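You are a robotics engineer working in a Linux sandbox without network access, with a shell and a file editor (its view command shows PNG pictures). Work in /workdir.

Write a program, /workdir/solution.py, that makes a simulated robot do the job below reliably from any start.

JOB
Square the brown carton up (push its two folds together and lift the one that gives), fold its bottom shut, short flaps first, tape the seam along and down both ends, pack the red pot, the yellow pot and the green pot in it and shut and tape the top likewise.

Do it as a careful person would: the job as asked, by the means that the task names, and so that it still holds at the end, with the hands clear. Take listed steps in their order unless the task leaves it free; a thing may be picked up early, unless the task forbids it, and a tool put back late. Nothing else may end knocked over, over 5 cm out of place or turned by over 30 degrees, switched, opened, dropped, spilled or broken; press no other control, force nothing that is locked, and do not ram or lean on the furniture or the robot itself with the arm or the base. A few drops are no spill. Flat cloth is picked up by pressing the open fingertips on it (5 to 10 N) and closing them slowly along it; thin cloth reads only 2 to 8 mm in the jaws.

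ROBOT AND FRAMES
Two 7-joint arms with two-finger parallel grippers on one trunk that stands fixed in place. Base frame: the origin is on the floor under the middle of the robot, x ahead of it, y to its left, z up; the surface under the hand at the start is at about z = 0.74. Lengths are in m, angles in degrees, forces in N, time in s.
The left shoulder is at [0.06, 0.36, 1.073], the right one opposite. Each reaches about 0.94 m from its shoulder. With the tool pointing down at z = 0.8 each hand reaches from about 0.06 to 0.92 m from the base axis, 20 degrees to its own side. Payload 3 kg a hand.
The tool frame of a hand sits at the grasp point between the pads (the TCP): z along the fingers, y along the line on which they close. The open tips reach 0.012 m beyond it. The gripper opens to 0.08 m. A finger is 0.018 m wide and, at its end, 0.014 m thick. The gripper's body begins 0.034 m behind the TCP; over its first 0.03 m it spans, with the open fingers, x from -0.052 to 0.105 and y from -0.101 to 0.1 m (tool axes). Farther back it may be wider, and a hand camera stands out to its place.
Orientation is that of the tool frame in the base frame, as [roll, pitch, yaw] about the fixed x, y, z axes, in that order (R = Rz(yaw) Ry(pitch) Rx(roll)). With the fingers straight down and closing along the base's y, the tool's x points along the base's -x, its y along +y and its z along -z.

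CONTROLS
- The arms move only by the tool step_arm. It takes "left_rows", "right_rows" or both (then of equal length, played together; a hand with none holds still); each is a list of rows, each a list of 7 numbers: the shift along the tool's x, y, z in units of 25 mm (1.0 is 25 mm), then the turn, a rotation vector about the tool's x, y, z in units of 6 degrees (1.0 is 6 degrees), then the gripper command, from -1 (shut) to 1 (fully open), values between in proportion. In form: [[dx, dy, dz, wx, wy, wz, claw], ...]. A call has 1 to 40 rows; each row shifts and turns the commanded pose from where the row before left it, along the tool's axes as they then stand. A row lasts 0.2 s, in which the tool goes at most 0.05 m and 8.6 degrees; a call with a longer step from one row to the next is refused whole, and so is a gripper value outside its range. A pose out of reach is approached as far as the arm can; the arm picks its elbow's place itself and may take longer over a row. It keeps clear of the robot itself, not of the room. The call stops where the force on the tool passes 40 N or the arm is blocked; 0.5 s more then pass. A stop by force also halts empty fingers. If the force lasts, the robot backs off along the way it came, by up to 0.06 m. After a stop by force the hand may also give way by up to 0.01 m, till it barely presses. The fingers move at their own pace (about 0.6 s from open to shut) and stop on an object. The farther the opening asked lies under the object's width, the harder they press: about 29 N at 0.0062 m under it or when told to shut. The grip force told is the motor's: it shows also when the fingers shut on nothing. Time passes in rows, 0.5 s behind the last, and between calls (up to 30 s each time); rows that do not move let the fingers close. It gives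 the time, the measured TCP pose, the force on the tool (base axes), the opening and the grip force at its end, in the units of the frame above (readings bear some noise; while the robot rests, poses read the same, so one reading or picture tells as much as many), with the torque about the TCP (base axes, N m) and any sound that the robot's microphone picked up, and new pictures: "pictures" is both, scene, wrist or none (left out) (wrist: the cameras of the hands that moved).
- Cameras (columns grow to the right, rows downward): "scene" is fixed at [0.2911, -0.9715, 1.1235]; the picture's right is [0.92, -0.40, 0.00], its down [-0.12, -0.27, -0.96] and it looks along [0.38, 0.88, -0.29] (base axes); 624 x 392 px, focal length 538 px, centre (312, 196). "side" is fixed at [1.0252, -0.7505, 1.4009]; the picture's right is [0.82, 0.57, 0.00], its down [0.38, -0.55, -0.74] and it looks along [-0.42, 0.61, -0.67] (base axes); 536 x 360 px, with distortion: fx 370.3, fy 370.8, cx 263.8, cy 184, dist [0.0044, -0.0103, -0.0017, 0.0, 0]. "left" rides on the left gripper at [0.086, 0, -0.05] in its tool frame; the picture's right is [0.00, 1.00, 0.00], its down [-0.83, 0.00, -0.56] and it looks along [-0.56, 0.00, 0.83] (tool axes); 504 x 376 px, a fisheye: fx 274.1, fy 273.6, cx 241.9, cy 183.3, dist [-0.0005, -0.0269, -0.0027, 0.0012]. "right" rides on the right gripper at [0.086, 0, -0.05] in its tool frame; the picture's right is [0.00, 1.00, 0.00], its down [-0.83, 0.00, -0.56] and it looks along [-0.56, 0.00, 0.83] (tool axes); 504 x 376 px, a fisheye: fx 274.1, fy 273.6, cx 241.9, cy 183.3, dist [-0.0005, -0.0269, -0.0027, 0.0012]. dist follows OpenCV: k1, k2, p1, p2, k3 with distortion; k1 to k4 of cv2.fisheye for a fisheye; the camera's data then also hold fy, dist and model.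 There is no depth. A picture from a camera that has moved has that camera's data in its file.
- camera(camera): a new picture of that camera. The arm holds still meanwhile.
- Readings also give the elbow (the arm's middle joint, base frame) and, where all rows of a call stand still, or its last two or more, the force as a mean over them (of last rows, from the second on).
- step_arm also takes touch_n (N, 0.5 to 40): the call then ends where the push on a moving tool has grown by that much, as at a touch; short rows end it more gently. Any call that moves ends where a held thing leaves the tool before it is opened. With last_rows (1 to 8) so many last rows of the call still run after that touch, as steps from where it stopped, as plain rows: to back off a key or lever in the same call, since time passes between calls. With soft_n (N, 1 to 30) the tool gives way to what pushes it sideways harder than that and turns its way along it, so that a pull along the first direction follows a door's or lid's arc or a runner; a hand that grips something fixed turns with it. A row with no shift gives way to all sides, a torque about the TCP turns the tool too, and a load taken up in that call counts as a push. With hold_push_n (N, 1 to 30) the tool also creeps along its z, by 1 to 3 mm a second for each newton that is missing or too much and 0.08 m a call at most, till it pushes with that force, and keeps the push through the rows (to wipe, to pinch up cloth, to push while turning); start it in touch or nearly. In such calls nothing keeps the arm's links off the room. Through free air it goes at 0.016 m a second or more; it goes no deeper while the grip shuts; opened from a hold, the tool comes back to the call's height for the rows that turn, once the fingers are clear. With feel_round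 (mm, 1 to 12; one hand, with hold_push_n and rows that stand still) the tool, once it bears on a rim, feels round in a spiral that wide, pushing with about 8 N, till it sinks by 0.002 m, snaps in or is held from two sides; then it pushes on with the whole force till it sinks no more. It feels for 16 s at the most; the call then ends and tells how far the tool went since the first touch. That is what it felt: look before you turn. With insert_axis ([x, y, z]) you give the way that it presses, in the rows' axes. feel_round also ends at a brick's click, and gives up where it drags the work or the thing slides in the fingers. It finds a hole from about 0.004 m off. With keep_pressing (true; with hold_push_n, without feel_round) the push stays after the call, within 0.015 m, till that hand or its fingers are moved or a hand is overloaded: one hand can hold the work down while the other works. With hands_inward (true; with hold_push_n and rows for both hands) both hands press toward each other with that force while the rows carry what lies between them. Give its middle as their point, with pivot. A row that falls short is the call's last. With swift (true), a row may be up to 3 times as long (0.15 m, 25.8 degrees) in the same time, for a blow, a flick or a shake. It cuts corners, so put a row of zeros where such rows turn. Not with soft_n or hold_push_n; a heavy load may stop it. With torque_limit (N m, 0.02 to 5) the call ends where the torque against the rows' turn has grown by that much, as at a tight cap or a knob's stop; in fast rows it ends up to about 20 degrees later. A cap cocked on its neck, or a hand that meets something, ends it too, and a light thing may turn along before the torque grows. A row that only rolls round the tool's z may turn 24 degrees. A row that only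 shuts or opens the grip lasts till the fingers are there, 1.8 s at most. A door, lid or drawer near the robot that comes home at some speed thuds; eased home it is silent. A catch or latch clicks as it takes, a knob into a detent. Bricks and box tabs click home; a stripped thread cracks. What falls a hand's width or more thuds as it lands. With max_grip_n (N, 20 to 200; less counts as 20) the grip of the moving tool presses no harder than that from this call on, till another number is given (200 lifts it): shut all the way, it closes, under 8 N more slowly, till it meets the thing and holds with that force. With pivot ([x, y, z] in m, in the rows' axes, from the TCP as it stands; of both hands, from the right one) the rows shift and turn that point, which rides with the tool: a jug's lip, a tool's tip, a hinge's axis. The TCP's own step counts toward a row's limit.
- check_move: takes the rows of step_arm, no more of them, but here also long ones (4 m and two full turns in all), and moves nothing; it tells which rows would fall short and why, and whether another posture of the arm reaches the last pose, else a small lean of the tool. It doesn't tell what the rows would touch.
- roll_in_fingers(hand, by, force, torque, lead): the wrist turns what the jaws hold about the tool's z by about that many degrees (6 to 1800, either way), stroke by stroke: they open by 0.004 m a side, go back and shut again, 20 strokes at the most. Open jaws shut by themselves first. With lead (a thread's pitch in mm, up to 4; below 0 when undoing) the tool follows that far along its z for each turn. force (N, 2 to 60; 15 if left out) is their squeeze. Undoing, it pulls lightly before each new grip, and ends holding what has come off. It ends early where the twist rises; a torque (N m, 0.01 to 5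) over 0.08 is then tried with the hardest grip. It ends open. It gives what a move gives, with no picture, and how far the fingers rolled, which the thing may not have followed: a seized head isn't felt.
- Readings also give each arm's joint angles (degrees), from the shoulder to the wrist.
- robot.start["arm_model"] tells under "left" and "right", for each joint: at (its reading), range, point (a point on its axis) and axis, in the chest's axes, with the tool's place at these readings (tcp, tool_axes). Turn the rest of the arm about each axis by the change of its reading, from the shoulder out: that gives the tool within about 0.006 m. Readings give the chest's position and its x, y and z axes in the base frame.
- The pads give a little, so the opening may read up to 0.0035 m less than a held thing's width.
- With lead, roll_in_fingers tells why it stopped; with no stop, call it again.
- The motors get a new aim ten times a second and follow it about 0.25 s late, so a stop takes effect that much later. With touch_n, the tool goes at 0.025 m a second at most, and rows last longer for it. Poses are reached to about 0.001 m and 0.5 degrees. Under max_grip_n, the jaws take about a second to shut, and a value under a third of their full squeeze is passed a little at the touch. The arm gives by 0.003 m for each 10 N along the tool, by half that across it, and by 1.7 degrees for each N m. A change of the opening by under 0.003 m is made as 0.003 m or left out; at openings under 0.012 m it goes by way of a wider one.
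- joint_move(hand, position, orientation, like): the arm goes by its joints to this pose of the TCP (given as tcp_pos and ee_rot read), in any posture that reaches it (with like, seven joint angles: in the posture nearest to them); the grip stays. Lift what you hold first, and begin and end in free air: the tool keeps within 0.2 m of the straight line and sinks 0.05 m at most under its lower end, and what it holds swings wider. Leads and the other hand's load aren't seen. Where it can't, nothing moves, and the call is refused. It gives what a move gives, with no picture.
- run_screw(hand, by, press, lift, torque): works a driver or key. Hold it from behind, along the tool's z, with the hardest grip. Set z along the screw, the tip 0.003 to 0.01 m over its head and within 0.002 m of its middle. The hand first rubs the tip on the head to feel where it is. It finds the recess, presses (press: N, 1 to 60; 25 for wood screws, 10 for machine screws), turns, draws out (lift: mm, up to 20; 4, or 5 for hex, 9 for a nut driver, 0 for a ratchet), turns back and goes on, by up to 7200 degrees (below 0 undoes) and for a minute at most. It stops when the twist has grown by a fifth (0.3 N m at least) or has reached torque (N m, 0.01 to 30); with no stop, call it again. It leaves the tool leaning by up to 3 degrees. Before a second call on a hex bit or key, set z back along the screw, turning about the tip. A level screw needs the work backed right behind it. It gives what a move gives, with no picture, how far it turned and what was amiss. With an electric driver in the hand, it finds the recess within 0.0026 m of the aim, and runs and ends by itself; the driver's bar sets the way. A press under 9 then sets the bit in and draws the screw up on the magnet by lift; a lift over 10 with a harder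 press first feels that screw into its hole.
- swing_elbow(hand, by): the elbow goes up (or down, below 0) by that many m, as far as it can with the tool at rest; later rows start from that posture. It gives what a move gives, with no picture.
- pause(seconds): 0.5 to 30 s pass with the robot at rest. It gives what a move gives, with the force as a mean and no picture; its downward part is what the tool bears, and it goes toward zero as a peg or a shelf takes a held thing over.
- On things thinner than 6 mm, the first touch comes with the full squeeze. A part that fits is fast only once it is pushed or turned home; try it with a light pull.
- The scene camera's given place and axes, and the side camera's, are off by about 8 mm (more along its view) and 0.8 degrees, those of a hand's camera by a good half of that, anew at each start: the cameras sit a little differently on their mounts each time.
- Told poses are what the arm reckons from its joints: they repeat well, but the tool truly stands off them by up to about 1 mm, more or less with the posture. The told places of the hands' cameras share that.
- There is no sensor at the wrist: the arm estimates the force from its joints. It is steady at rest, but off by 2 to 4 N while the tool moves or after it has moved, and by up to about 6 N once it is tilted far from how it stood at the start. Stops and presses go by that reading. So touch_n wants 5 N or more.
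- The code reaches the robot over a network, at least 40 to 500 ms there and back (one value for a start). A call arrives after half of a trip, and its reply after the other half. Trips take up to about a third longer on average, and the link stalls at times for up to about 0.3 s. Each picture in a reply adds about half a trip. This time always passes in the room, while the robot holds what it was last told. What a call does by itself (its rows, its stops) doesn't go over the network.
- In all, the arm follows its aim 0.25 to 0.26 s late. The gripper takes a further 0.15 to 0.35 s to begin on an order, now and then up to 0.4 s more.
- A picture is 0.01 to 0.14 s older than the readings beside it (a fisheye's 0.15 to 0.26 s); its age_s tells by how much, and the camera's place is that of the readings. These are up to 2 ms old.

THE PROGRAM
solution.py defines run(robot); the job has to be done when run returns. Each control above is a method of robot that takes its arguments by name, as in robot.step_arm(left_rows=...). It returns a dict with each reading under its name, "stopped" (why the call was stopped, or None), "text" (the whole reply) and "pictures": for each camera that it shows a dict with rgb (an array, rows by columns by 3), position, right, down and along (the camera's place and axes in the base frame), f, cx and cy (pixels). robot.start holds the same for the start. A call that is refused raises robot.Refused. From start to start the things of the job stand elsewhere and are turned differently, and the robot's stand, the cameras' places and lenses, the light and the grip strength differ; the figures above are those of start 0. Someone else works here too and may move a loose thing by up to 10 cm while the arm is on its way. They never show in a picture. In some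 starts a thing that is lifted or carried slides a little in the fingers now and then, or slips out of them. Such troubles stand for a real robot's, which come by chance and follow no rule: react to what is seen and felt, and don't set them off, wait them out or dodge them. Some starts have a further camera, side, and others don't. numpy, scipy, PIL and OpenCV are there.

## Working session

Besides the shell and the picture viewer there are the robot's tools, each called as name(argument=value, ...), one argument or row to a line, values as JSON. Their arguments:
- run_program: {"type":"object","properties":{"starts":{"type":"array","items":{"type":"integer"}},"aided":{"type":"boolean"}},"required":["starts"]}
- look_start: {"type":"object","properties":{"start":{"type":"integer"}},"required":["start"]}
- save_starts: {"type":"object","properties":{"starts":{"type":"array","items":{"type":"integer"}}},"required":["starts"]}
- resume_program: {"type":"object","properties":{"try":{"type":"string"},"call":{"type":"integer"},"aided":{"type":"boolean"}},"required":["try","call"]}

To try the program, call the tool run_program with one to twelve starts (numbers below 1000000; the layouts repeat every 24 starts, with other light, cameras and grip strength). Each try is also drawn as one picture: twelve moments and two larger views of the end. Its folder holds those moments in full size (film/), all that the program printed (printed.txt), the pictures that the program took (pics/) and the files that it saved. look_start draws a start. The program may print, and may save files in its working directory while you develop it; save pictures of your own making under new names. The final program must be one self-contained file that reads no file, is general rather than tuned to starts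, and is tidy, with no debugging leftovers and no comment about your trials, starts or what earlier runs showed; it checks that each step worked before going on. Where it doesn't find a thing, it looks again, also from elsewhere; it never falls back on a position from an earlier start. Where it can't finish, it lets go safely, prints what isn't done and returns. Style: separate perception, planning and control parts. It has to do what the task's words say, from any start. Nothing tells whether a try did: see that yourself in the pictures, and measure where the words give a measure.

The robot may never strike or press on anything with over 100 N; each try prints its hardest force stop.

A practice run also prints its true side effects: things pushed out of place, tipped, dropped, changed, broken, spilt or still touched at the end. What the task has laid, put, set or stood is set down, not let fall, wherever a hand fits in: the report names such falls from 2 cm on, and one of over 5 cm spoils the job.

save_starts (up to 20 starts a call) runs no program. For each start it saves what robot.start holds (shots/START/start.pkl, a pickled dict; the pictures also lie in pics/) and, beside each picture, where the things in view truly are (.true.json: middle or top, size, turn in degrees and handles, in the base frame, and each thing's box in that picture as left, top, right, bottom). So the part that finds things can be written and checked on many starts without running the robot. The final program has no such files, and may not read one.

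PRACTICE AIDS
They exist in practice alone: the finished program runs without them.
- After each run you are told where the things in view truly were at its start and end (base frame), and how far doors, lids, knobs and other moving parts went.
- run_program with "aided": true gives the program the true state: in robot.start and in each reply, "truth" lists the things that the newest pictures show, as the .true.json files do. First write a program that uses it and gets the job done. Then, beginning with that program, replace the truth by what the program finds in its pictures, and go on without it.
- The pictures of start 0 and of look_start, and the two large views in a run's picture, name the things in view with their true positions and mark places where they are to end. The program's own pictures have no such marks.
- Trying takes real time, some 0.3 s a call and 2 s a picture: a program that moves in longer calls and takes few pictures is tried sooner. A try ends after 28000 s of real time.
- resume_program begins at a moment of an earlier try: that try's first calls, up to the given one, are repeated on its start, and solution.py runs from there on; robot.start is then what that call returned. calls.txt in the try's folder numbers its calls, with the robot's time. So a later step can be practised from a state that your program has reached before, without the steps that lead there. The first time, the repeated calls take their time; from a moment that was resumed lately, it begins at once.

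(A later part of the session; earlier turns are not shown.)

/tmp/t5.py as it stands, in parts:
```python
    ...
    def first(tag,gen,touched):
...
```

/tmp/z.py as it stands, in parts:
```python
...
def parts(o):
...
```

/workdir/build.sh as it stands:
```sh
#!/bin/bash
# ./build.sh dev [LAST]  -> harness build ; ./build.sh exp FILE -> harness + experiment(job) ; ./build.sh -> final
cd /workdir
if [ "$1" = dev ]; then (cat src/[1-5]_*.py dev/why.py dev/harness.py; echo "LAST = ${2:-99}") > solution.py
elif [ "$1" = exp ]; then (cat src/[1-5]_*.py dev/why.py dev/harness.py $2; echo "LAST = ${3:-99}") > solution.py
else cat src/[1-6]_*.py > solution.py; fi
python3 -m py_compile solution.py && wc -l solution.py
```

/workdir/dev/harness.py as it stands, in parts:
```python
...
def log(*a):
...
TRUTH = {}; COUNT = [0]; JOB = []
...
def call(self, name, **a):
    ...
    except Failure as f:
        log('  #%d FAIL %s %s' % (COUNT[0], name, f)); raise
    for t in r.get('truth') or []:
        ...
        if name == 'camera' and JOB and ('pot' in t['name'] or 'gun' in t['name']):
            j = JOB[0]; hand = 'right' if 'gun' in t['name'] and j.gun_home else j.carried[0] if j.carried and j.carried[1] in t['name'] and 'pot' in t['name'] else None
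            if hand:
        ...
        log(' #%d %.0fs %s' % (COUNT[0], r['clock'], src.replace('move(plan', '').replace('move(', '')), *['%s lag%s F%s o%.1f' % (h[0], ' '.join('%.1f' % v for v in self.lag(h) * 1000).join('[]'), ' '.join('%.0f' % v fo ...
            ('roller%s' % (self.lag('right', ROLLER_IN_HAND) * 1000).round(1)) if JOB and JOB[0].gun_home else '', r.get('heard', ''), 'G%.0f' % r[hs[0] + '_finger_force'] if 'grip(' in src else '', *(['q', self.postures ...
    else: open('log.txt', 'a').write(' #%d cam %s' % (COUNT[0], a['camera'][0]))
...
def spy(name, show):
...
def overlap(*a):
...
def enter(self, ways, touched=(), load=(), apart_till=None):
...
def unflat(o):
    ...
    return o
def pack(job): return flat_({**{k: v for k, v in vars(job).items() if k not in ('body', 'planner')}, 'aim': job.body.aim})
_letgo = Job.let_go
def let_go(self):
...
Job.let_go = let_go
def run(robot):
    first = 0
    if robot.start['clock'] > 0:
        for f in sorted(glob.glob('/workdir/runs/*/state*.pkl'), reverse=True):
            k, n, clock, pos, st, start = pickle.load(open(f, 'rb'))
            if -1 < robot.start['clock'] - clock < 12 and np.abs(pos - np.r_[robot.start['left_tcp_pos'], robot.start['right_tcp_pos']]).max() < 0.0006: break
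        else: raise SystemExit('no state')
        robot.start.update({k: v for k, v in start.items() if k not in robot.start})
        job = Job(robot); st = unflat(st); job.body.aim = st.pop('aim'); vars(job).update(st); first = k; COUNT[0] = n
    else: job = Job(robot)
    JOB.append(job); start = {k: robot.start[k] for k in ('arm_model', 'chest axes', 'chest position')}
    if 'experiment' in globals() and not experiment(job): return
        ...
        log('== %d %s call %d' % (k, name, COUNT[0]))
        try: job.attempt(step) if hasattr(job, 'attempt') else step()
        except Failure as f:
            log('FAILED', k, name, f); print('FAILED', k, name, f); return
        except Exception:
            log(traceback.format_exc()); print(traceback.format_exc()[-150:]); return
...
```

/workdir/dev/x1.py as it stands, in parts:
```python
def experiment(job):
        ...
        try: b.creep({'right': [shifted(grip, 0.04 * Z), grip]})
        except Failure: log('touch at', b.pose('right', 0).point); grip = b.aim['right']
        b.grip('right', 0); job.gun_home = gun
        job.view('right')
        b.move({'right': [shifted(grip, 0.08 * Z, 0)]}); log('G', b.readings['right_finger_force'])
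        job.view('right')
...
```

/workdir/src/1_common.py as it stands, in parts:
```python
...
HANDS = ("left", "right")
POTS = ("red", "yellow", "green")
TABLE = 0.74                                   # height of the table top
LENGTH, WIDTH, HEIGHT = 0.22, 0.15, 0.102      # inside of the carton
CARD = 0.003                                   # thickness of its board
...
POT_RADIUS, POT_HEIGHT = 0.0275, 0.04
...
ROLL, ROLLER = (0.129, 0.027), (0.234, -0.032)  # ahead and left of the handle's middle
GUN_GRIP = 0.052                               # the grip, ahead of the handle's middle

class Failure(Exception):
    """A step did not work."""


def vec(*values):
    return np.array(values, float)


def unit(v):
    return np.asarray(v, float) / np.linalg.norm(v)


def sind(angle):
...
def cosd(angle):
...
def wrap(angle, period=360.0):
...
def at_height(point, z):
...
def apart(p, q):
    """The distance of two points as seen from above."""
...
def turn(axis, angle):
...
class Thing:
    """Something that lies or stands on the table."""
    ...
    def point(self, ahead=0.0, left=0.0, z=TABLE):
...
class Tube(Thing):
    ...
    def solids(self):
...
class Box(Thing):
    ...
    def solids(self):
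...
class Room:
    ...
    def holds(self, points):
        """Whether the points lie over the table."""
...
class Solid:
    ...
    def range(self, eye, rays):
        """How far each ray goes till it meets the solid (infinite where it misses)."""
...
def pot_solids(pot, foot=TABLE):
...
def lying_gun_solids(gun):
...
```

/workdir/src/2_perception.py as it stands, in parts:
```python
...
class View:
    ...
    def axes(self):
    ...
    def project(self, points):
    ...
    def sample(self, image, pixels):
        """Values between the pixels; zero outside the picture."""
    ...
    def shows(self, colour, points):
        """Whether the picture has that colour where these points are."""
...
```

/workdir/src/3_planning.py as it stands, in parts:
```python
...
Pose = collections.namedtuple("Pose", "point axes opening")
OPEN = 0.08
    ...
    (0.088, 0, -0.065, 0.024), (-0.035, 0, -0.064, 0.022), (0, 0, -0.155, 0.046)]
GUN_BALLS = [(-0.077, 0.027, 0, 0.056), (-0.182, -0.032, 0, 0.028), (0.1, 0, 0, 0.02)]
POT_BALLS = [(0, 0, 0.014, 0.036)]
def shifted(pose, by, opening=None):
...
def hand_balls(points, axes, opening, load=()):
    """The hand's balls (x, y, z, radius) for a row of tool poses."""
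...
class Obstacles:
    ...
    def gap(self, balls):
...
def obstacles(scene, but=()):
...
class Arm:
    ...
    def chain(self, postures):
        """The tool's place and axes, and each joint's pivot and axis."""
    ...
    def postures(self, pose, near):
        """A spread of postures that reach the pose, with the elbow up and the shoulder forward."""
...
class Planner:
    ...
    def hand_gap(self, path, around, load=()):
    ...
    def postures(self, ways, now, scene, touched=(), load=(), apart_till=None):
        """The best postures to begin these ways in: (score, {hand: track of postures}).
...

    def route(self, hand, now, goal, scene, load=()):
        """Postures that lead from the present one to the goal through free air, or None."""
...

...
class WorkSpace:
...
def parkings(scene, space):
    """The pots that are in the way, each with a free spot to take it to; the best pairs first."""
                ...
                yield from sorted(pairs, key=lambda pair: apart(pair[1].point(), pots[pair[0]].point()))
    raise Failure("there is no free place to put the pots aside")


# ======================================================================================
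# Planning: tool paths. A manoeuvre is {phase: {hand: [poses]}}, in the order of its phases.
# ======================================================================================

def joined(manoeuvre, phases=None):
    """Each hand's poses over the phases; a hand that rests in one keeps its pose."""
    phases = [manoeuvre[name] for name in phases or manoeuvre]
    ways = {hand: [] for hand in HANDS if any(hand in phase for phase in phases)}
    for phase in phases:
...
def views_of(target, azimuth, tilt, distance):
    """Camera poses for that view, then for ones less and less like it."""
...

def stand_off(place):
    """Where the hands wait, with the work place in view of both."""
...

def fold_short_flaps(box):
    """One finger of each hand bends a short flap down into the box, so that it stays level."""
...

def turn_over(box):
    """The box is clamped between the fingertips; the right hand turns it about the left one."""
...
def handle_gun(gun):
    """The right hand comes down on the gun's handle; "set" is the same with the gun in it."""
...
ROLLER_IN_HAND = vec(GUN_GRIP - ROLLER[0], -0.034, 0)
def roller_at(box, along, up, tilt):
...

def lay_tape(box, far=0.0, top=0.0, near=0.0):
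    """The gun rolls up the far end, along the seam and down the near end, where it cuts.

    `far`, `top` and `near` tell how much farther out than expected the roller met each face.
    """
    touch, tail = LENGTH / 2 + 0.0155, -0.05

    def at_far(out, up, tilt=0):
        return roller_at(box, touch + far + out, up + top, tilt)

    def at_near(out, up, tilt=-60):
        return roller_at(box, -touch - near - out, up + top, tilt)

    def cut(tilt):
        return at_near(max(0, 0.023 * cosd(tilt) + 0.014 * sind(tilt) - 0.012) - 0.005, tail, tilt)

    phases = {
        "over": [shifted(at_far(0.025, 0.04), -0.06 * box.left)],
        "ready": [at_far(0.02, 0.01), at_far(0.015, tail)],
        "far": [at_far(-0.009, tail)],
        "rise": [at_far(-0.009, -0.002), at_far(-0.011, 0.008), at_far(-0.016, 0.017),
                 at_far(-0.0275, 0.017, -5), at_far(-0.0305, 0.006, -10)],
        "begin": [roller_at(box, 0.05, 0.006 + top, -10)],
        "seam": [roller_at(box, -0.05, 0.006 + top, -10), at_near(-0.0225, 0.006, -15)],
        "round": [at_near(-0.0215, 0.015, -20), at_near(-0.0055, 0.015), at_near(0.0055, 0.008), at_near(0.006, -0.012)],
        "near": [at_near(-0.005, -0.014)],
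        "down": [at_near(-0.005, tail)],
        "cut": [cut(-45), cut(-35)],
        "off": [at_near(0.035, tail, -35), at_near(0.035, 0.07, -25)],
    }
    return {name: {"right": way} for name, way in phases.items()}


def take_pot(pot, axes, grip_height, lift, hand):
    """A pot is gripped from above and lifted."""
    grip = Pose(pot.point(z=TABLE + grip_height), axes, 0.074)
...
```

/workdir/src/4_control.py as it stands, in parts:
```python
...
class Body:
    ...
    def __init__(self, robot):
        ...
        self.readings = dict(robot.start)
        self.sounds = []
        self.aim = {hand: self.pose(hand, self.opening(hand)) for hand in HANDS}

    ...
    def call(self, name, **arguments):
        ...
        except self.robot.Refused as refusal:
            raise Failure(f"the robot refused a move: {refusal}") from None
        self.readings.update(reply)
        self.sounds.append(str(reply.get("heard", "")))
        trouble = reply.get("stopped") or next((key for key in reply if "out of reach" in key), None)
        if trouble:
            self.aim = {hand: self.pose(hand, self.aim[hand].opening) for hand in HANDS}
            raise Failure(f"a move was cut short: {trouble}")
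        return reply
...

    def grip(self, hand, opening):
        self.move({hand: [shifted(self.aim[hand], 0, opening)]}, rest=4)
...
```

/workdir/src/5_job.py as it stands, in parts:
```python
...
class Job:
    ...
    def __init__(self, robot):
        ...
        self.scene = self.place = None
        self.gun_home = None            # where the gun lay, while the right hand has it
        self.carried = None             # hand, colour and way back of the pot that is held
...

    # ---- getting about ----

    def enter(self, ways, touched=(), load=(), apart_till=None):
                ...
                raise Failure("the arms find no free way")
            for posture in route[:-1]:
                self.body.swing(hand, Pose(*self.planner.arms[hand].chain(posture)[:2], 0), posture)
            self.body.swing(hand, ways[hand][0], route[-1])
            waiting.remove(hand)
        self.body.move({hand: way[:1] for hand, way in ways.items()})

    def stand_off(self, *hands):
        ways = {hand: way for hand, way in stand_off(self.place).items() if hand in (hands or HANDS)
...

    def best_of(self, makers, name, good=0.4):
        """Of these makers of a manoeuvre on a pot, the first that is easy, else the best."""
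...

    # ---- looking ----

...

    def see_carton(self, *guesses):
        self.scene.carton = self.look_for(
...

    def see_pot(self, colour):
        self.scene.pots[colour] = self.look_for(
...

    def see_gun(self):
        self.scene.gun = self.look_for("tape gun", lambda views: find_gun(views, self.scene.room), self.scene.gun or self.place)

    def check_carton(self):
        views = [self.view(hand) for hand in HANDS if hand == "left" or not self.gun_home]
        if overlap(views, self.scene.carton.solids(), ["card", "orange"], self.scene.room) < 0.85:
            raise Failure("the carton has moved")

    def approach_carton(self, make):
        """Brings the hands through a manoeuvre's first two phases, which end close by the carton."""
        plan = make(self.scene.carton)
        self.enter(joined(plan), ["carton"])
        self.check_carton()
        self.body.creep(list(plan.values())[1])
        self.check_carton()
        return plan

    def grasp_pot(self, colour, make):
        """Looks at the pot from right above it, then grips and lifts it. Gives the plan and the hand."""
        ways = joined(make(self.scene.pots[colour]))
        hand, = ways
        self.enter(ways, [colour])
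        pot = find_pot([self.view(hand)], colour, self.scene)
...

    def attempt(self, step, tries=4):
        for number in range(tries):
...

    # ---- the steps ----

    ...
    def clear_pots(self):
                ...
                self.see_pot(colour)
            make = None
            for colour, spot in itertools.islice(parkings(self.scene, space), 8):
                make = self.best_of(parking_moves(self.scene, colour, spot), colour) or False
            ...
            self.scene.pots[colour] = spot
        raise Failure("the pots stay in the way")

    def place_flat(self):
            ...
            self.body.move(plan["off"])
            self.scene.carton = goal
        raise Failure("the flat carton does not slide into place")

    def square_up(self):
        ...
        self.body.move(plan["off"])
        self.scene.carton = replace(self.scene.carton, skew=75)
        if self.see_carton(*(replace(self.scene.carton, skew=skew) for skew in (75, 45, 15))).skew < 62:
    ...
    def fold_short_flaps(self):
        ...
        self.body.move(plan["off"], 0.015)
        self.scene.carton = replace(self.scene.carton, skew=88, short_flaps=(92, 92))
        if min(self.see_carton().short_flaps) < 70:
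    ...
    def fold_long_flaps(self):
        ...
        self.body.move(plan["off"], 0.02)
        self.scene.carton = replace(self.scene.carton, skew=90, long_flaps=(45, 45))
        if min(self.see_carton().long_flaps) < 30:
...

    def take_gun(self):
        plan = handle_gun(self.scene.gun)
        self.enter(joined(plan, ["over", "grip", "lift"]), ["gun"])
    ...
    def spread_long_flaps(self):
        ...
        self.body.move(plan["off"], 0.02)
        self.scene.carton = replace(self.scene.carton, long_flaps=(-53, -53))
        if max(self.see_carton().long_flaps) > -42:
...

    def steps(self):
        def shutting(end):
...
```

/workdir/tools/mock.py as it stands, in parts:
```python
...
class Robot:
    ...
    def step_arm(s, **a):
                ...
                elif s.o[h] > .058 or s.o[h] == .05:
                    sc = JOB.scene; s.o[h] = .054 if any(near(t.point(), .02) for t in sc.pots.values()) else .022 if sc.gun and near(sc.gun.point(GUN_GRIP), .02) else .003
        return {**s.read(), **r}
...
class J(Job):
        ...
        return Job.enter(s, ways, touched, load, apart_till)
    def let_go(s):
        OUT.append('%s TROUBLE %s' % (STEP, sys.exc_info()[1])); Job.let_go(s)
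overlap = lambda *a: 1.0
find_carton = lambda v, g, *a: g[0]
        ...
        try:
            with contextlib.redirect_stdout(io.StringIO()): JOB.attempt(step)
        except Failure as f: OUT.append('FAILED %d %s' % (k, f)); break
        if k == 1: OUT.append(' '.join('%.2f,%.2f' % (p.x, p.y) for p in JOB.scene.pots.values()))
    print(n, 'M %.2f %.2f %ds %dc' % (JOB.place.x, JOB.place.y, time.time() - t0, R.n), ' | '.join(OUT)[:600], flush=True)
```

View /workdir/v/s.png

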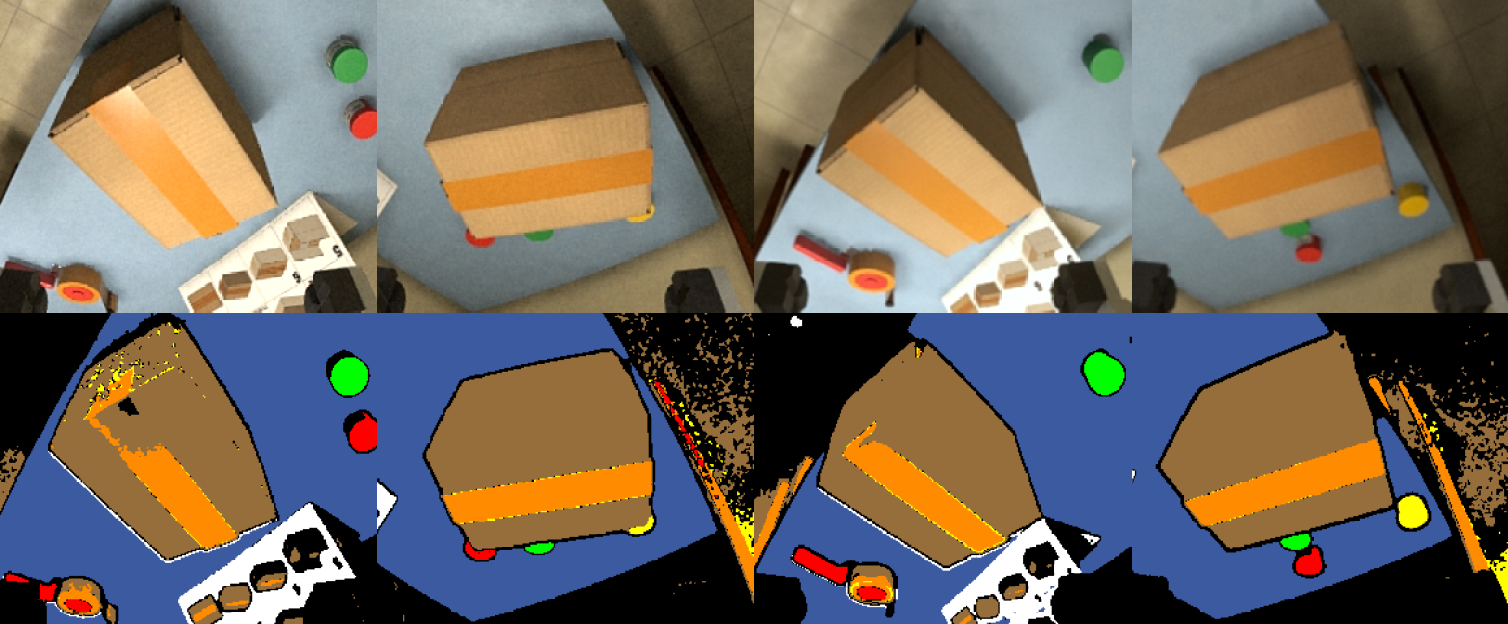

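```bash
cd /workdir && python3 - <<'EOF'
import re
def sub(f, a, b, n=1):
    s = open(f).read(); assert s.count(a) >= 1, (f, a); open(f, 'w').write(s.replace(a, b) if n == 0 else s.replace(a, b, n))
C, PE, PL, CO, J = ('src/%s.py' % n for n in ('1_common', '2_perception', '3_planning', '4_control', '5_job'))
sub(C, "GUN_GRIP = 0.052                               # the grip, ahead of the handle's middle",
       "GUN_GRIP = 0.063                               # the grip, as near the heavy roll as fingers fit")
sub(C, '''    """A step did not work."""
''', '''    """A step did not work."""


class Touch(Failure):
    """A careful move ended at a touch."""


class Refusal(Failure):
    """The robot would not make a move."""
''')
sub(PL, "GUN_BALLS = [(-0.077, 0.027, 0, 0.056), (-0.182, -0.032, 0, 0.028), (0.1, 0, 0, 0.02)]",
        "GUN_BALLS = [(GUN_GRIP - ahead, left, 0, radius) for ahead, left, radius in ((*ROLL, 0.056), (*ROLLER, 0.028), (-0.048, 0, 0.02))]")
sub(PL, '''    def route(self, hand, now, goal, scene, load=()):''', '''    def choose(self, makers, colour, now, scene, least=0.0):
        """Of these makers of a manoeuvre on a pot, the first that is easy, else the best, or None."""
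        best, around = None, obstacles(scene, but=[colour, "table"])
        for make in makers:
            ways = joined(make(scene.pots[colour]))
            if all(self.hand_gap(way, around) > 0.003 for way in ways.values()):
                score, _ = self.postures(ways, now, scene, [colour])
                if score > least:
                    best, least = make, score
                if score > 0.4:
                    break
        return best

    def route(self, hand, now, goal, scene, load=()):''')
sub(PL, '''    raise Failure("there is no free place to put the pots aside")
''', '''    raise Failure("there is no free place to put the pots aside")


def spots_by_box(scene, colour):
    """Free spots at the box's left for that pot, the handiest first."""
    room, box = scene.room, scene.carton
    spots = [box.point(ahead, left) for ahead in np.arange(-0.2, 0.21, 0.05) for left in (0.25, 0.29, 0.33)]
    return [Thing(*spot[:2]) for spot in sorted(spots, key=lambda spot: apart(spot, box.point(-0.03, 0.27)))
            if spot[0] > room.edge + 0.045 and spot[1] < room.left - 0.085
            and all(apart(spot, pot.point()) > 0.087 for name, pot in scene.pots.items() if name != colour)]
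''')
sub(PL, '''def stand_off(place):''', '''def end_views(box):
    """For each hand, poses from which it sees an end of the box."""
    return {hand: views_of(box.point(side * LENGTH / 2, z=box.rim - 0.03), box.yaw + azimuth, 50, 0.3)
            for hand, side, azimuth in (("left", -1, 150), ("right", 1, -45))}


def stand_off(place):''')
s = open(PL).read(); i = s.index("def lay_tape("); j = s.index("def take_pot(")
s = s[:i] + '''def lay_tape(box, far=0.0, top=0.0, near=0.0):
    """The gun rolls up the far end, along the seam and down the near end, where it cuts.

    `far`, `top` and `near` tell how much farther out than expected the roller met each face.
    It rounds the near edge widely, since the tape's pull may have drawn the box that way.
    """
    touch, tail = LENGTH / 2 + 0.0155, -0.05

    def at_far(out, up, tilt=0):
        return roller_at(box, touch + far + out, up + top, tilt)

    def at_near(out, up, tilt=-60):
        return roller_at(box, -touch - out, up + top, tilt)

    def cut(tilt):
        return at_near(near + max(0, 0.023 * cosd(tilt) + 0.014 * sind(tilt) - 0.012) - 0.005, tail, tilt)

    phases = {
        "over": [shifted(at_far(0.025, 0.04), -0.06 * box.left)],
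        "ready": [at_far(0.02, 0.01), at_far(0.015, tail)],
        "far": [at_far(-0.009, tail)],
        "rise": [at_far(-0.009, -0.002), at_far(-0.011, 0.008), at_far(-0.016, 0.017), at_far(-0.0275, 0.017, -5)],
        "top": [at_far(-0.0305, 0.006, -10)],
        "begin": [roller_at(box, 0.05, 0.006 + top, -10)],
        "seam": [roller_at(box, -0.05, 0.006 + top, -10), at_near(-0.0225, 0.006, -15)],
        "round": [at_near(-0.0215, 0.016, -20), at_near(0, 0.017), at_near(0.014, 0.008), at_near(0.014, -0.017)],
        "near": [at_near(near - 0.005, -0.017)],
        "down": [at_near(near - 0.005, tail)],
        "cut": [cut(-45), cut(-35)],
        "off": [at_near(near + 0.035, tail, -35), at_near(near + 0.035, 0.07, -25)],
    }
    return {name: {"right": way} for name, way in phases.items()}


''' + s[j:]
open(PL, 'w').write(s)
sub(CO, '''raise Failure(f"the robot refused a move: {refusal}") from None''', '''raise Refusal(f"the robot refused a move: {refusal}") from None''')
sub(CO, '''            raise Failure(f"a move was cut short: {trouble}")''', '''            raise (Touch if "as much as was asked" in trouble else Failure)(f"a move was cut short: {trouble}")''')
sub(CO, '''        self.sounds.append(str(reply.get("heard", "")))
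''', '')
sub(CO, '''        self.sounds = []
''', '')
sub(CO, '''    def grip(self, hand, opening):''', '''    def settle(self, ways):
        """Lowers what is held along the ways, or till it touches down."""
        with contextlib.suppress(Touch):
            self.move(ways, 0.004, touch_n=7)

    def grip(self, hand, opening):''')
sub(CO, '''        except Failure:
            if apart(self.pose(hand, 0).point, before.point) < 0.003:
                self.aim[hand] = before
            raise''', '''        except Refusal:
            self.aim[hand] = before
            raise''')
open(PE, 'a').write('''

def handle_width(view):
    """How wide the held gun's handle looks, in pixels: it changes much if the gun tilts in the fingers."""
    return np.median(view.masks["red"][60:180].sum(axis=1))


def taped(views, box, points, normal):
    """The share of these points on the box at which a view shows a band that is more orange than the card."""
    across = np.linspace(-0.008, 0.008, 5)[:, None] * box.left
    seen = np.zeros(len(points), bool)
    for view in views:
        if unit(view.eye - points.mean(axis=0)) @ normal > 0.25:
            patches = [view.sample(view.image, view.project(points[:, None] + side * box.left + across)).mean(axis=1)
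                       for side in (0, -0.05, 0.05)]
            middle, *sides = (np.log((patch[:, 0] + 0.01) / (patch[:, 2] + 0.01)) for patch in patches)
            seen |= middle > np.maximum(*sides) + 0.15
    return seen.mean()


def seam_is_taped(views, box):
    points = np.array([box.point(along, z=box.rim + CARD) for along in np.linspace(-0.095, 0.095, 12)])
    return taped(views, box, points, Z) > 0.9


def end_is_taped(views, box, side):
    points = np.array([box.point(side * (LENGTH / 2 + CARD), z=box.rim - down) for down in (0.018, 0.026, 0.034)])
    return taped(views, box, points, side * box.ahead) > 0.9


def pot_in_box(views, colour, box):
    """Whether the views show that colour inside the box."""
    inside = np.array([box.point(along, left, TABLE + POT_HEIGHT) for along in np.linspace(-0.1, 0.1, 41)
                       for left in np.linspace(-0.07, 0.07, 29)])
    return any(view.shows(colour, inside).sum() > 25 for view in views)
''')

s = open(J).read()
def between(a, b, new):
    global s
    i = s.index(a); j = s.index(b, i); s = s[:i] + new + s[j:]
between("        self.gun_home = None ", "    # ---- getting about", '''        self.former = None              # the carton before a change that has not been checked yet
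        self.gun_home = None            # where the gun belongs, while it is not there
        self.held = {}                  # for each hand, the name of what it holds
        self.pot_grip = None            # the pose in which the held pot was taken
        self.packed = []

''')
between("            for posture in route[:-1]:", "            waiting.remove", '''            for posture in route[:-1]:
                self.swing(hand, posture)
            self.swing(hand, route[-1], ways[hand][0])
''')
between("    def stand_off(self", "    def stand_off(self", '''    def swing(self, hand, posture, pose=None, halvings=3):
        """Goes to the posture; a way that the robot refuses is taken in shorter parts."""
        try:
            self.body.swing(hand, pose or Pose(*self.planner.arms[hand].chain(posture)[:2], 0), posture)
        except Refusal:
            if not halvings:
                raise
            self.swing(hand, (self.body.postures()[hand] + posture) / 2, None, halvings - 1)
            self.swing(hand, posture, pose, halvings - 1)

''')
between("    def best_of(", "    # ---- looking", '')
between("    def see_carton(", "    def see_pot(", '''    def expect(self, carton):
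        self.former, self.scene.carton = self.scene.carton, carton

    def see_carton(self, *others):
        """Finds the carton as it is expected, as it was before, or in one of the other shapes."""
        guesses = [guess for guess in (self.scene.carton, *others, self.former) if guess]
        self.scene.carton = self.look_for("carton", lambda views: find_carton(views, guesses, self.scene.room), guesses[0])
        self.former = None
        return self.scene.carton

''')
between("    def see_gun(", "    def approach_carton", '''    def see_gun(self):
        self.scene.gun = self.look_for("tape gun", lambda views: find_gun(views, self.scene.room), self.gun_home or self.place)

    def see_tape(self):
        """Whether tape runs along the seam and down both ends."""
        box = self.see_carton()
        views = [self.view(hand) for hand in HANDS]
        if not seam_is_taped(views, box):
            return False
        for hand, poses in end_views(box).items():
            views += self.view_from(hand, poses)
            self.stand_off(hand)
        return all(end_is_taped(views, box, side) for side in (1, -1))

    def check_carton(self):
        views = [self.view(hand) for hand in HANDS if hand not in self.held]
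        if overlap(views, self.scene.carton.solids(), ["card", "orange"], self.scene.room) < 0.85:
            raise Failure("the carton has moved")

    # ---- taking hold and letting go ----

''')
between("    def grasp_pot(", "    def attempt(", '''    def holds(self, hand):
        """Whether the fingers still stand as far apart as what they took is wide."""
        least, most = (0.018, 0.03) if self.held.get(hand) == "gun" else (0.047, 0.059)
        return hand in self.held and least < self.body.opening(hand) < most

    def check_held(self, hand):
        if not self.holds(hand):
            raise Failure("the hand has lost what it held")

    def take(self, hand, name, plan):
        self.body.grip(hand, 0)
        self.held[hand] = name
        self.check_held(hand)
        view = self.view(hand)
        self.body.move(plan["lift"], 0.025)
        self.check_held(hand)
        return view

    def set_down(self, hand, plan):
        self.view(hand)
        self.body.move(plan["lower"], 0.015)
        self.check_held(hand)
        self.body.settle(plan["set"])
        self.body.grip(hand, plan["off"][hand][0].opening)
        del self.held[hand]
        self.body.move(plan["off"], 0.02)

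    def take_pot(self, colour, make):
        """Looks at the pot from right above it, then grips and lifts it. Gives the hand and the plan."""
        ways = joined(make(self.scene.pots[colour]))
        hand, = ways
        self.enter(ways, [colour])
        pot = find_pot([self.view(hand)], colour, self.scene)
        if pot is None or apart(pot.point(), self.scene.pots[colour].point()) > 0.006:
            raise Failure(f"the {colour} pot has moved")
        plan = make(pot)
        self.body.creep(plan["grip"])
        if overlap([self.view(hand)], pot_solids(pot), [colour], self.scene.room) < 0.6:
            raise Failure(f"the {colour} pot has moved")
        self.pot_grip = self.body.aim[hand]
        del self.scene.pots[colour]
        self.take(hand, colour, plan)
        return hand, plan

    def move_pot(self, colour, make, spot):
        hand, plan = self.take_pot(colour, make)
        self.body.move(plan["carry"], 0.025)
        self.set_down(hand, plan)
        self.scene.pots[colour] = spot

    def take_gun(self):
        """Looks at the gun from right above it, then grips and lifts it. Gives its handle's look."""
        for _ in range(3):
            self.enter(joined(handle_gun(self.scene.gun), ["over", "grip", "lift"]), ["gun"])
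            expected, gun = self.scene.gun, find_gun([self.view("right")], self.scene.room)
            self.scene.gun = gun
            if gun is None or apart(gun.point(), expected.point()) < 0.01 and abs(wrap(gun.yaw - expected.yaw)) < 5:
                break
        else:
            raise Failure("the tape gun does not lie still")
        if gun is None:
            raise Failure("the tape gun has moved")
        plan = handle_gun(gun)
        self.body.creep(plan["grip"])
        if overlap([self.view("right")], lying_gun_solids(gun)[:1], ["red"], self.scene.room) < 0.7:
            raise Failure("the tape gun has moved")
        self.gun_home, self.scene.gun = self.gun_home or gun, None
        width = handle_width(self.take("right", "gun", plan))
        self.check_gun_straight(width)
        return width

    def check_gun_straight(self, width):
        self.check_held("right")
        if abs(handle_width(self.view("right")) - width) > 0.12 * width:
            raise Failure("the tape gun has slid in the fingers")

    def put_gun_back(self):
        plan = handle_gun(self.gun_home)
        self.enter(joined(plan, ["lift", "lower", "set", "off"]), load=GUN_BALLS)
        self.set_down("right", plan)
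        self.scene.gun, self.gun_home = self.gun_home, None

    def put_pot_back(self, hand):
        grip = self.pot_grip
        plan = put_pot(at_height(grip.point, TABLE), grip.axes, grip.point[2] - TABLE, 0.085, hand)
        self.enter(joined(plan), load=POT_BALLS)
        self.set_down(hand, plan)

    # ---- recovering ----

    def back_off(self, hand):
        """Takes a hand up and away from what it may touch."""
        pose, holding = self.body.aim[hand], hand in self.held
        if obstacles(self.scene).gap(hand_balls(*pose, GUN_BALLS if holding else ())) > 0.05:
            return
        if not holding:
            pose = shifted(pose, 0, max(pose.opening, min(self.body.opening(hand) + 0.02, OPEN)))
            self.body.grip(hand, pose.opening)
        level = pose.axes[2, 2] > -0.5 and not holding
        back = shifted(pose, -0.045 * pose.axes[:, 2] * level + 0.01 * Z)
        self.body.move({hand: [back, shifted(back, np.clip(1.03 - back.point[2], 0.04, 0.2) * Z)]}, 0.015)

    def let_go(self):
        """Takes the hands clear and puts back what they hold."""
        self.held = {hand: name for hand, name in self.held.items() if self.holds(hand)}
        for hand in HANDS:
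            with contextlib.suppress(Failure):
                self.back_off(hand)
        for hand, name in list(self.held.items()):
            if name == "gun":
                self.put_gun_back()
            else:
                self.put_pot_back(hand)

    def look_round(self):
        """Finds the loose things anew."""
        self.see_carton()
        if not self.scene.gun:
            self.see_gun()
        for colour in POTS:
            if colour not in self.packed:
                self.see_pot(colour)

''')
between("    def attempt(", "    # ---- the steps", '''    def attempt(self, step, tries=5):
        """Does a step; after a failure it lets go, looks round and tries again."""
        for number in range(tries + 1):
            try:
                if number and self.scene:
                    self.let_go()
                if number == tries:
                    break
                if number and self.place:
                    self.look_round()
                step()
                return True
            except Failure as failure:
                print(f"{failure}.".capitalize())
        return False

''')
between("            make = None\n", '        raise Failure("the pots stay', '''            moves = list(itertools.islice(parkings(self.scene, space), 1))
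            if not moves:
                return
            for colour, spot in itertools.islice(parkings(self.scene, space), 8):
                if make := self.planner.choose(parking_moves(self.scene, colour, spot), colour, self.body.postures(), self.scene):
                    self.move_pot(colour, make, spot)
                    break
            else:
                raise Failure("the pots cannot be put aside")
''')
s = s.replace('''            moves = list(itertools.islice(parkings(self.scene, space), 1))
            if not moves:
''', '''            if not next(parkings(self.scene, space), None):
''')
s = s.replace('''            self.scene.carton = goal
''', '''            self.expect(goal)
''')
between("        self.scene.carton = replace(self.scene.carton, skew=75)", "    def fold_short_flaps", '''        self.expect(replace(self.scene.carton, skew=75))
        if self.see_carton(replace(self.scene.carton, skew=40)).skew < 62:
            raise Failure("the carton did not open")

    def stand_up(self):
        if isinstance(self.scene.carton, Tube):
            self.stand_off("left")
            plan = self.approach_carton(lambda tube: stand_up(tube, self.place))
            self.body.grip("right", 0)
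            self.expect(replace(self.place, skew=self.scene.carton.skew))
            self.body.move(plan["swing"], 0.03, 6, rest=0)
            self.body.move(plan["set"], 0.008)
            self.body.grip("right", 0.03)
            self.body.move(plan["off"])
        if isinstance(self.see_carton(), Tube):
            raise Failure("the carton does not stand")

''')
s = s.replace("self.scene.carton = replace(self.scene.carton, skew=88, short_flaps=(92, 92))", "self.expect(replace(self.scene.carton, skew=88, short_flaps=(92, 92)))")
s = s.replace("self.scene.carton = replace(self.scene.carton, skew=90, long_flaps=(45, 45))", "self.expect(replace(self.scene.carton, skew=90, long_flaps=(45, 45)))")
s = s.replace("self.scene.carton = replace(self.scene.carton, long_flaps=(-53, -53))", "self.expect(replace(self.scene.carton, long_flaps=(-53, -53)))")
between("    def take_gun(self):\n        plan = handle_gun(self.scene.gun)", "    def turn_over(", '''    def feel(self, way_for, inward, wanted, out=0.0):
        """Presses the roller on a face till it is held back by `wanted`. Gives how far out the face lay."""
        for _ in range(9):
            self.body.move(way_for(out), 0.004)
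            excess = self.body.lag("right", ROLLER_IN_HAND) @ inward - wanted
            if abs(excess) < 0.0013:
                return out
            out += np.clip(1.2 * excess, -0.0035, 0.0035)
        raise Failure("the roller does not meet the carton")

    def lay_tape(self, handle):
        """The left hand holds the flaps, then the box, while the right one draws the gun over it."""
        hold = self.approach_carton(hold_flaps)
        self.body.move(hold["press"], 0.008)
        self.expect(replace(self.scene.carton, long_flaps=(90, 90)))
        box = self.scene.carton
        self.enter(joined(lay_tape(box)), ["carton"], GUN_BALLS, apart_till=12)
        self.check_gun_straight(handle)
        self.body.move(lay_tape(box)["ready"], 0.02)
        far = self.feel(lambda out: lay_tape(box, out)["far"], -box.ahead, 0.0068)
        self.body.move(lay_tape(box, far)["rise"], 0.005, rest=0)
        top = self.feel(lambda out: lay_tape(box, far, out)["top"], -Z, 0.006)
        plan = lay_tape(box, far, top)
        self.body.move(plan["begin"], 0.005)
        self.body.move(hold["off"], rest=0)
        self.body.move(plan["seam"], 0.015)
        hold = hold_box(box)
        self.enter(joined(hold), ["carton"])
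        self.body.move(hold["near"], rest=0)
        self.body.move(hold["press"], 0.005)
        self.body.move(plan["round"], 0.005, 6)
        near = self.feel(lambda out: lay_tape(box, far, top, out)["near"], box.ahead, 0.005, 0.005)
        plan = lay_tape(box, far, top, near)
        self.body.move(plan["down"], 0.005)
        self.body.move(plan["cut"], 0.004, 3)
        self.body.move(plan["off"], 0.012)
        self.body.move(hold["off"])

    def tape(self):
        done = self.see_tape()
        if self.gun_home or not done:
            handle = self.take_gun()
            if not done:
                self.lay_tape(handle)
            self.put_gun_back()
            if not self.see_tape():
                raise Failure("the tape does not run along the seam and down both ends")

''')
between("    def pack(", "    def steps(", '''    def fetching_move(self, colour, scene, least):
        return self.planner.choose(fetching_moves(scene.carton, len(self.packed)), colour, self.body.postures(), scene, least)

    def bring_to_box(self, colour):
        """Moves a pot to a spot from which it can be taken the way the box needs."""
        for spot in spots_by_box(self.scene, colour)[:10]:
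            if self.fetching_move(colour, replace(self.scene, pots={**self.scene.pots, colour: spot}), 0.25):
                if make := self.planner.choose(parking_moves(self.scene, colour, spot), colour, self.body.postures(), self.scene):
                    return self.move_pot(colour, make, spot)
        raise Failure(f"the {colour} pot cannot be reached")

    def pack(self, colour):
        for _ in range(3):
            self.see_pot(colour)
            if make := self.fetching_move(colour, self.scene, 0.12):
                break
            self.bring_to_box(colour)
        else:
            raise Failure(f"the {colour} pot cannot be reached")
        hand, _ = self.take_pot(colour, make)
        plan = packing_move(self.scene.carton, len(self.packed))
        self.enter(joined(plan), ["carton"], POT_BALLS)
        self.check_held(hand)
        self.set_down(hand, plan)
        if not pot_in_box([self.view(hand)], colour, self.scene.carton):
            raise Failure(f"the {colour} pot is not in the box")
        self.packed.append(colour)

''')
open(J, 'w').write(s)
open('src/6_run.py', 'w').write('''

def run(robot):
    job = Job(robot)
    steps = job.steps()
    for number, (_, step) in enumerate(steps):
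        if not job.attempt(step):
            print("Not done: " + ", ".join(name for name, _ in steps[number:]) + ".")
            return
    print("The pots are packed, and the carton is taped at its bottom and its top.")
''')

H = 'dev/harness.py'
sub(H, "hand = 'right' if 'gun' in t['name'] and j.gun_home else j.carried[0] if j.carried and j.carried[1] in t['name'] and 'pot' in t['name'] else None",
       "hand = next((h for h, n in j.held.items() if t['name'] == ('red tape gun' if n == 'gun' else n + ' pot')), None)")
sub(H, "if JOB and JOB[0].gun_home else ''", "if JOB and JOB[0].held.get('right') == 'gun' else ''")
sub(H, "        log('  #%d FAIL %s %s' % (COUNT[0], name, f)); raise", '''        if isinstance(f, Refusal): COUNT[0] -= 0
        log('  #%d FAIL %s %s' % (COUNT[0], name, str(f)[:130]), *(['REFUSED', a['hand'], {h: q.round().tolist() for h, q in self.postures().items()}, np.round(a['like']).tolist(), np.round(a['position'], 3).tolist()] if name == 'joint_move' else [])); raise''')
s = open(H).read(); i = s.index("_letgo = Job.let_go"); j = s.index("def run(robot)")
s = s[:i] + '''_print = print
def print(*a, **k):
    if not k and sys.exc_info()[1] is not None and isinstance(sys.exc_info()[1], Failure): log('!! TROUBLE', str(sys.exc_info()[1])[:150]); a = [str(a[0])[:90]]
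    _print(*a, **k)
spy('handle_width', lambda r, *a: r)
spy('taped', lambda r, *a: '%.2f' % r)
spy('pot_in_box', lambda r, v, c, box: '%s %s' % (r, [(k, ((vec(*TRUTH[k + ' pot']['centre']) - box.point()) @ turn(Z, box.yaw) * 1000).round(), TRUTH[k + ' pot'].get('tilt')) for k in JOB[0].packed + [c]]))
''' + s[j:]
s = s.replace('''        try: job.attempt(step) if hasattr(job, 'attempt') else step()
        except Failure as f:
            log('FAILED', k, name, f); print('FAILED', k, name, f); return
''', '''        try:
            if not job.attempt(step): log('FAILED', k, name); print('FAILED', k, name); return
''').replace("st = unflat(st); job.body.aim = st.pop('aim');", "st = unflat(st); job.body.aim = st.pop('aim'); st.pop('carried', 0);")
open(H, 'w').write(s)
M = 'tools/mock.py'
sub(M, '''    def let_go(s):
        OUT.append('%s TROUBLE %s' % (STEP, sys.exc_info()[1])); Job.let_go(s)
''', '''    def bring_to_box(s, c):
        OUT.append('%s bring' % STEP); Job.bring_to_box(s, c)
    def view_from(s, hand, poses):
        r = Job.view_from(s, hand, poses)
        if not r: OUT.append('%s noview %s' % (STEP, hand))
        return r
    def feel(s, way_for, inward, wanted, out=0.0):
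        s.body.move(way_for(0)); return 0
handle_width = lambda v: 100
seam_is_taped = lambda v, box: min(box.long_flaps) > 80
end_is_taped = pot_in_box = lambda *a: True
''')
sub(M, '''        try:
            with contextlib.redirect_stdout(io.StringIO()): JOB.attempt(step)
        except Failure as f: OUT.append('FAILED %d %s' % (k, f)); break
''', '''        with contextlib.redirect_stdout(io.StringIO()) as text: ok = JOB.attempt(step)
        if text.getvalue(): OUT.append('%d TROUBLE %s' % (k, text.getvalue()[:120]))
        if not ok: OUT.append('FAILED %d' % k); break
''')
sub(M, "any(near(t.point(), .02) for t in sc.pots.values()) else .022 if sc.gun and near(sc.gun.point(GUN_GRIP), .02) else .003", "JOB.pot_grip and near(JOB.pot_grip.point, .02) else .022 if JOB.gun_home and near(JOB.gun_home.point(GUN_GRIP), .02) else .003")
EOF
./build.sh dev && export OMP_NUM_THREADS=1 && (python3 tools/mock.py 0,1,9,12 > /tmp/m1.txt & python3 tools/mock.py 3,16,6,2 > /tmp/m2.txt; wait; cat /tmp/m1.txt /tmp/m2.txt)
```

```text
2069 solution.py
0 M 0.62 -0.06 15s 265c 0.59,0.21 0.78,0.15 0.87,0.10
1 M 0.67 -0.06 19s 267c 0.83,0.15 0.62,0.22 0.86,0.24
9 M 0.62 -0.06 31s 279c 0.60,0.20 0.89,0.10 0.78,0.14 | 10 bring | 10 0.06[l j2 m3@3, l mob0.018@3, l link2-fixed 0.015@3 /18]
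12 M 0.66 -0.06 13s 253c 0.69,0.22 0.83,0.14 0.62,0.27
3 M 0.59 -0.06 19s 279c 0.47,0.24 0.56,0.21 0.74,0.14
16 M 0.62 -0.11 31s 284c 0.88,0.05 0.61,0.16 0.79,0.10 | 12 bring | 12 0.05[l j7 m8@3, l miss0.001@9, l mob0.009@3, l link2-fixed 0.010@2 /17]
6 M 0.62 -0.06 12s 266c 0.78,0.14 0.57,0.23 0.66,0.26
2 M 0.62 -0.06 10s 254c 0.85,0.16 0.57,0.22 0.83,0.25
```

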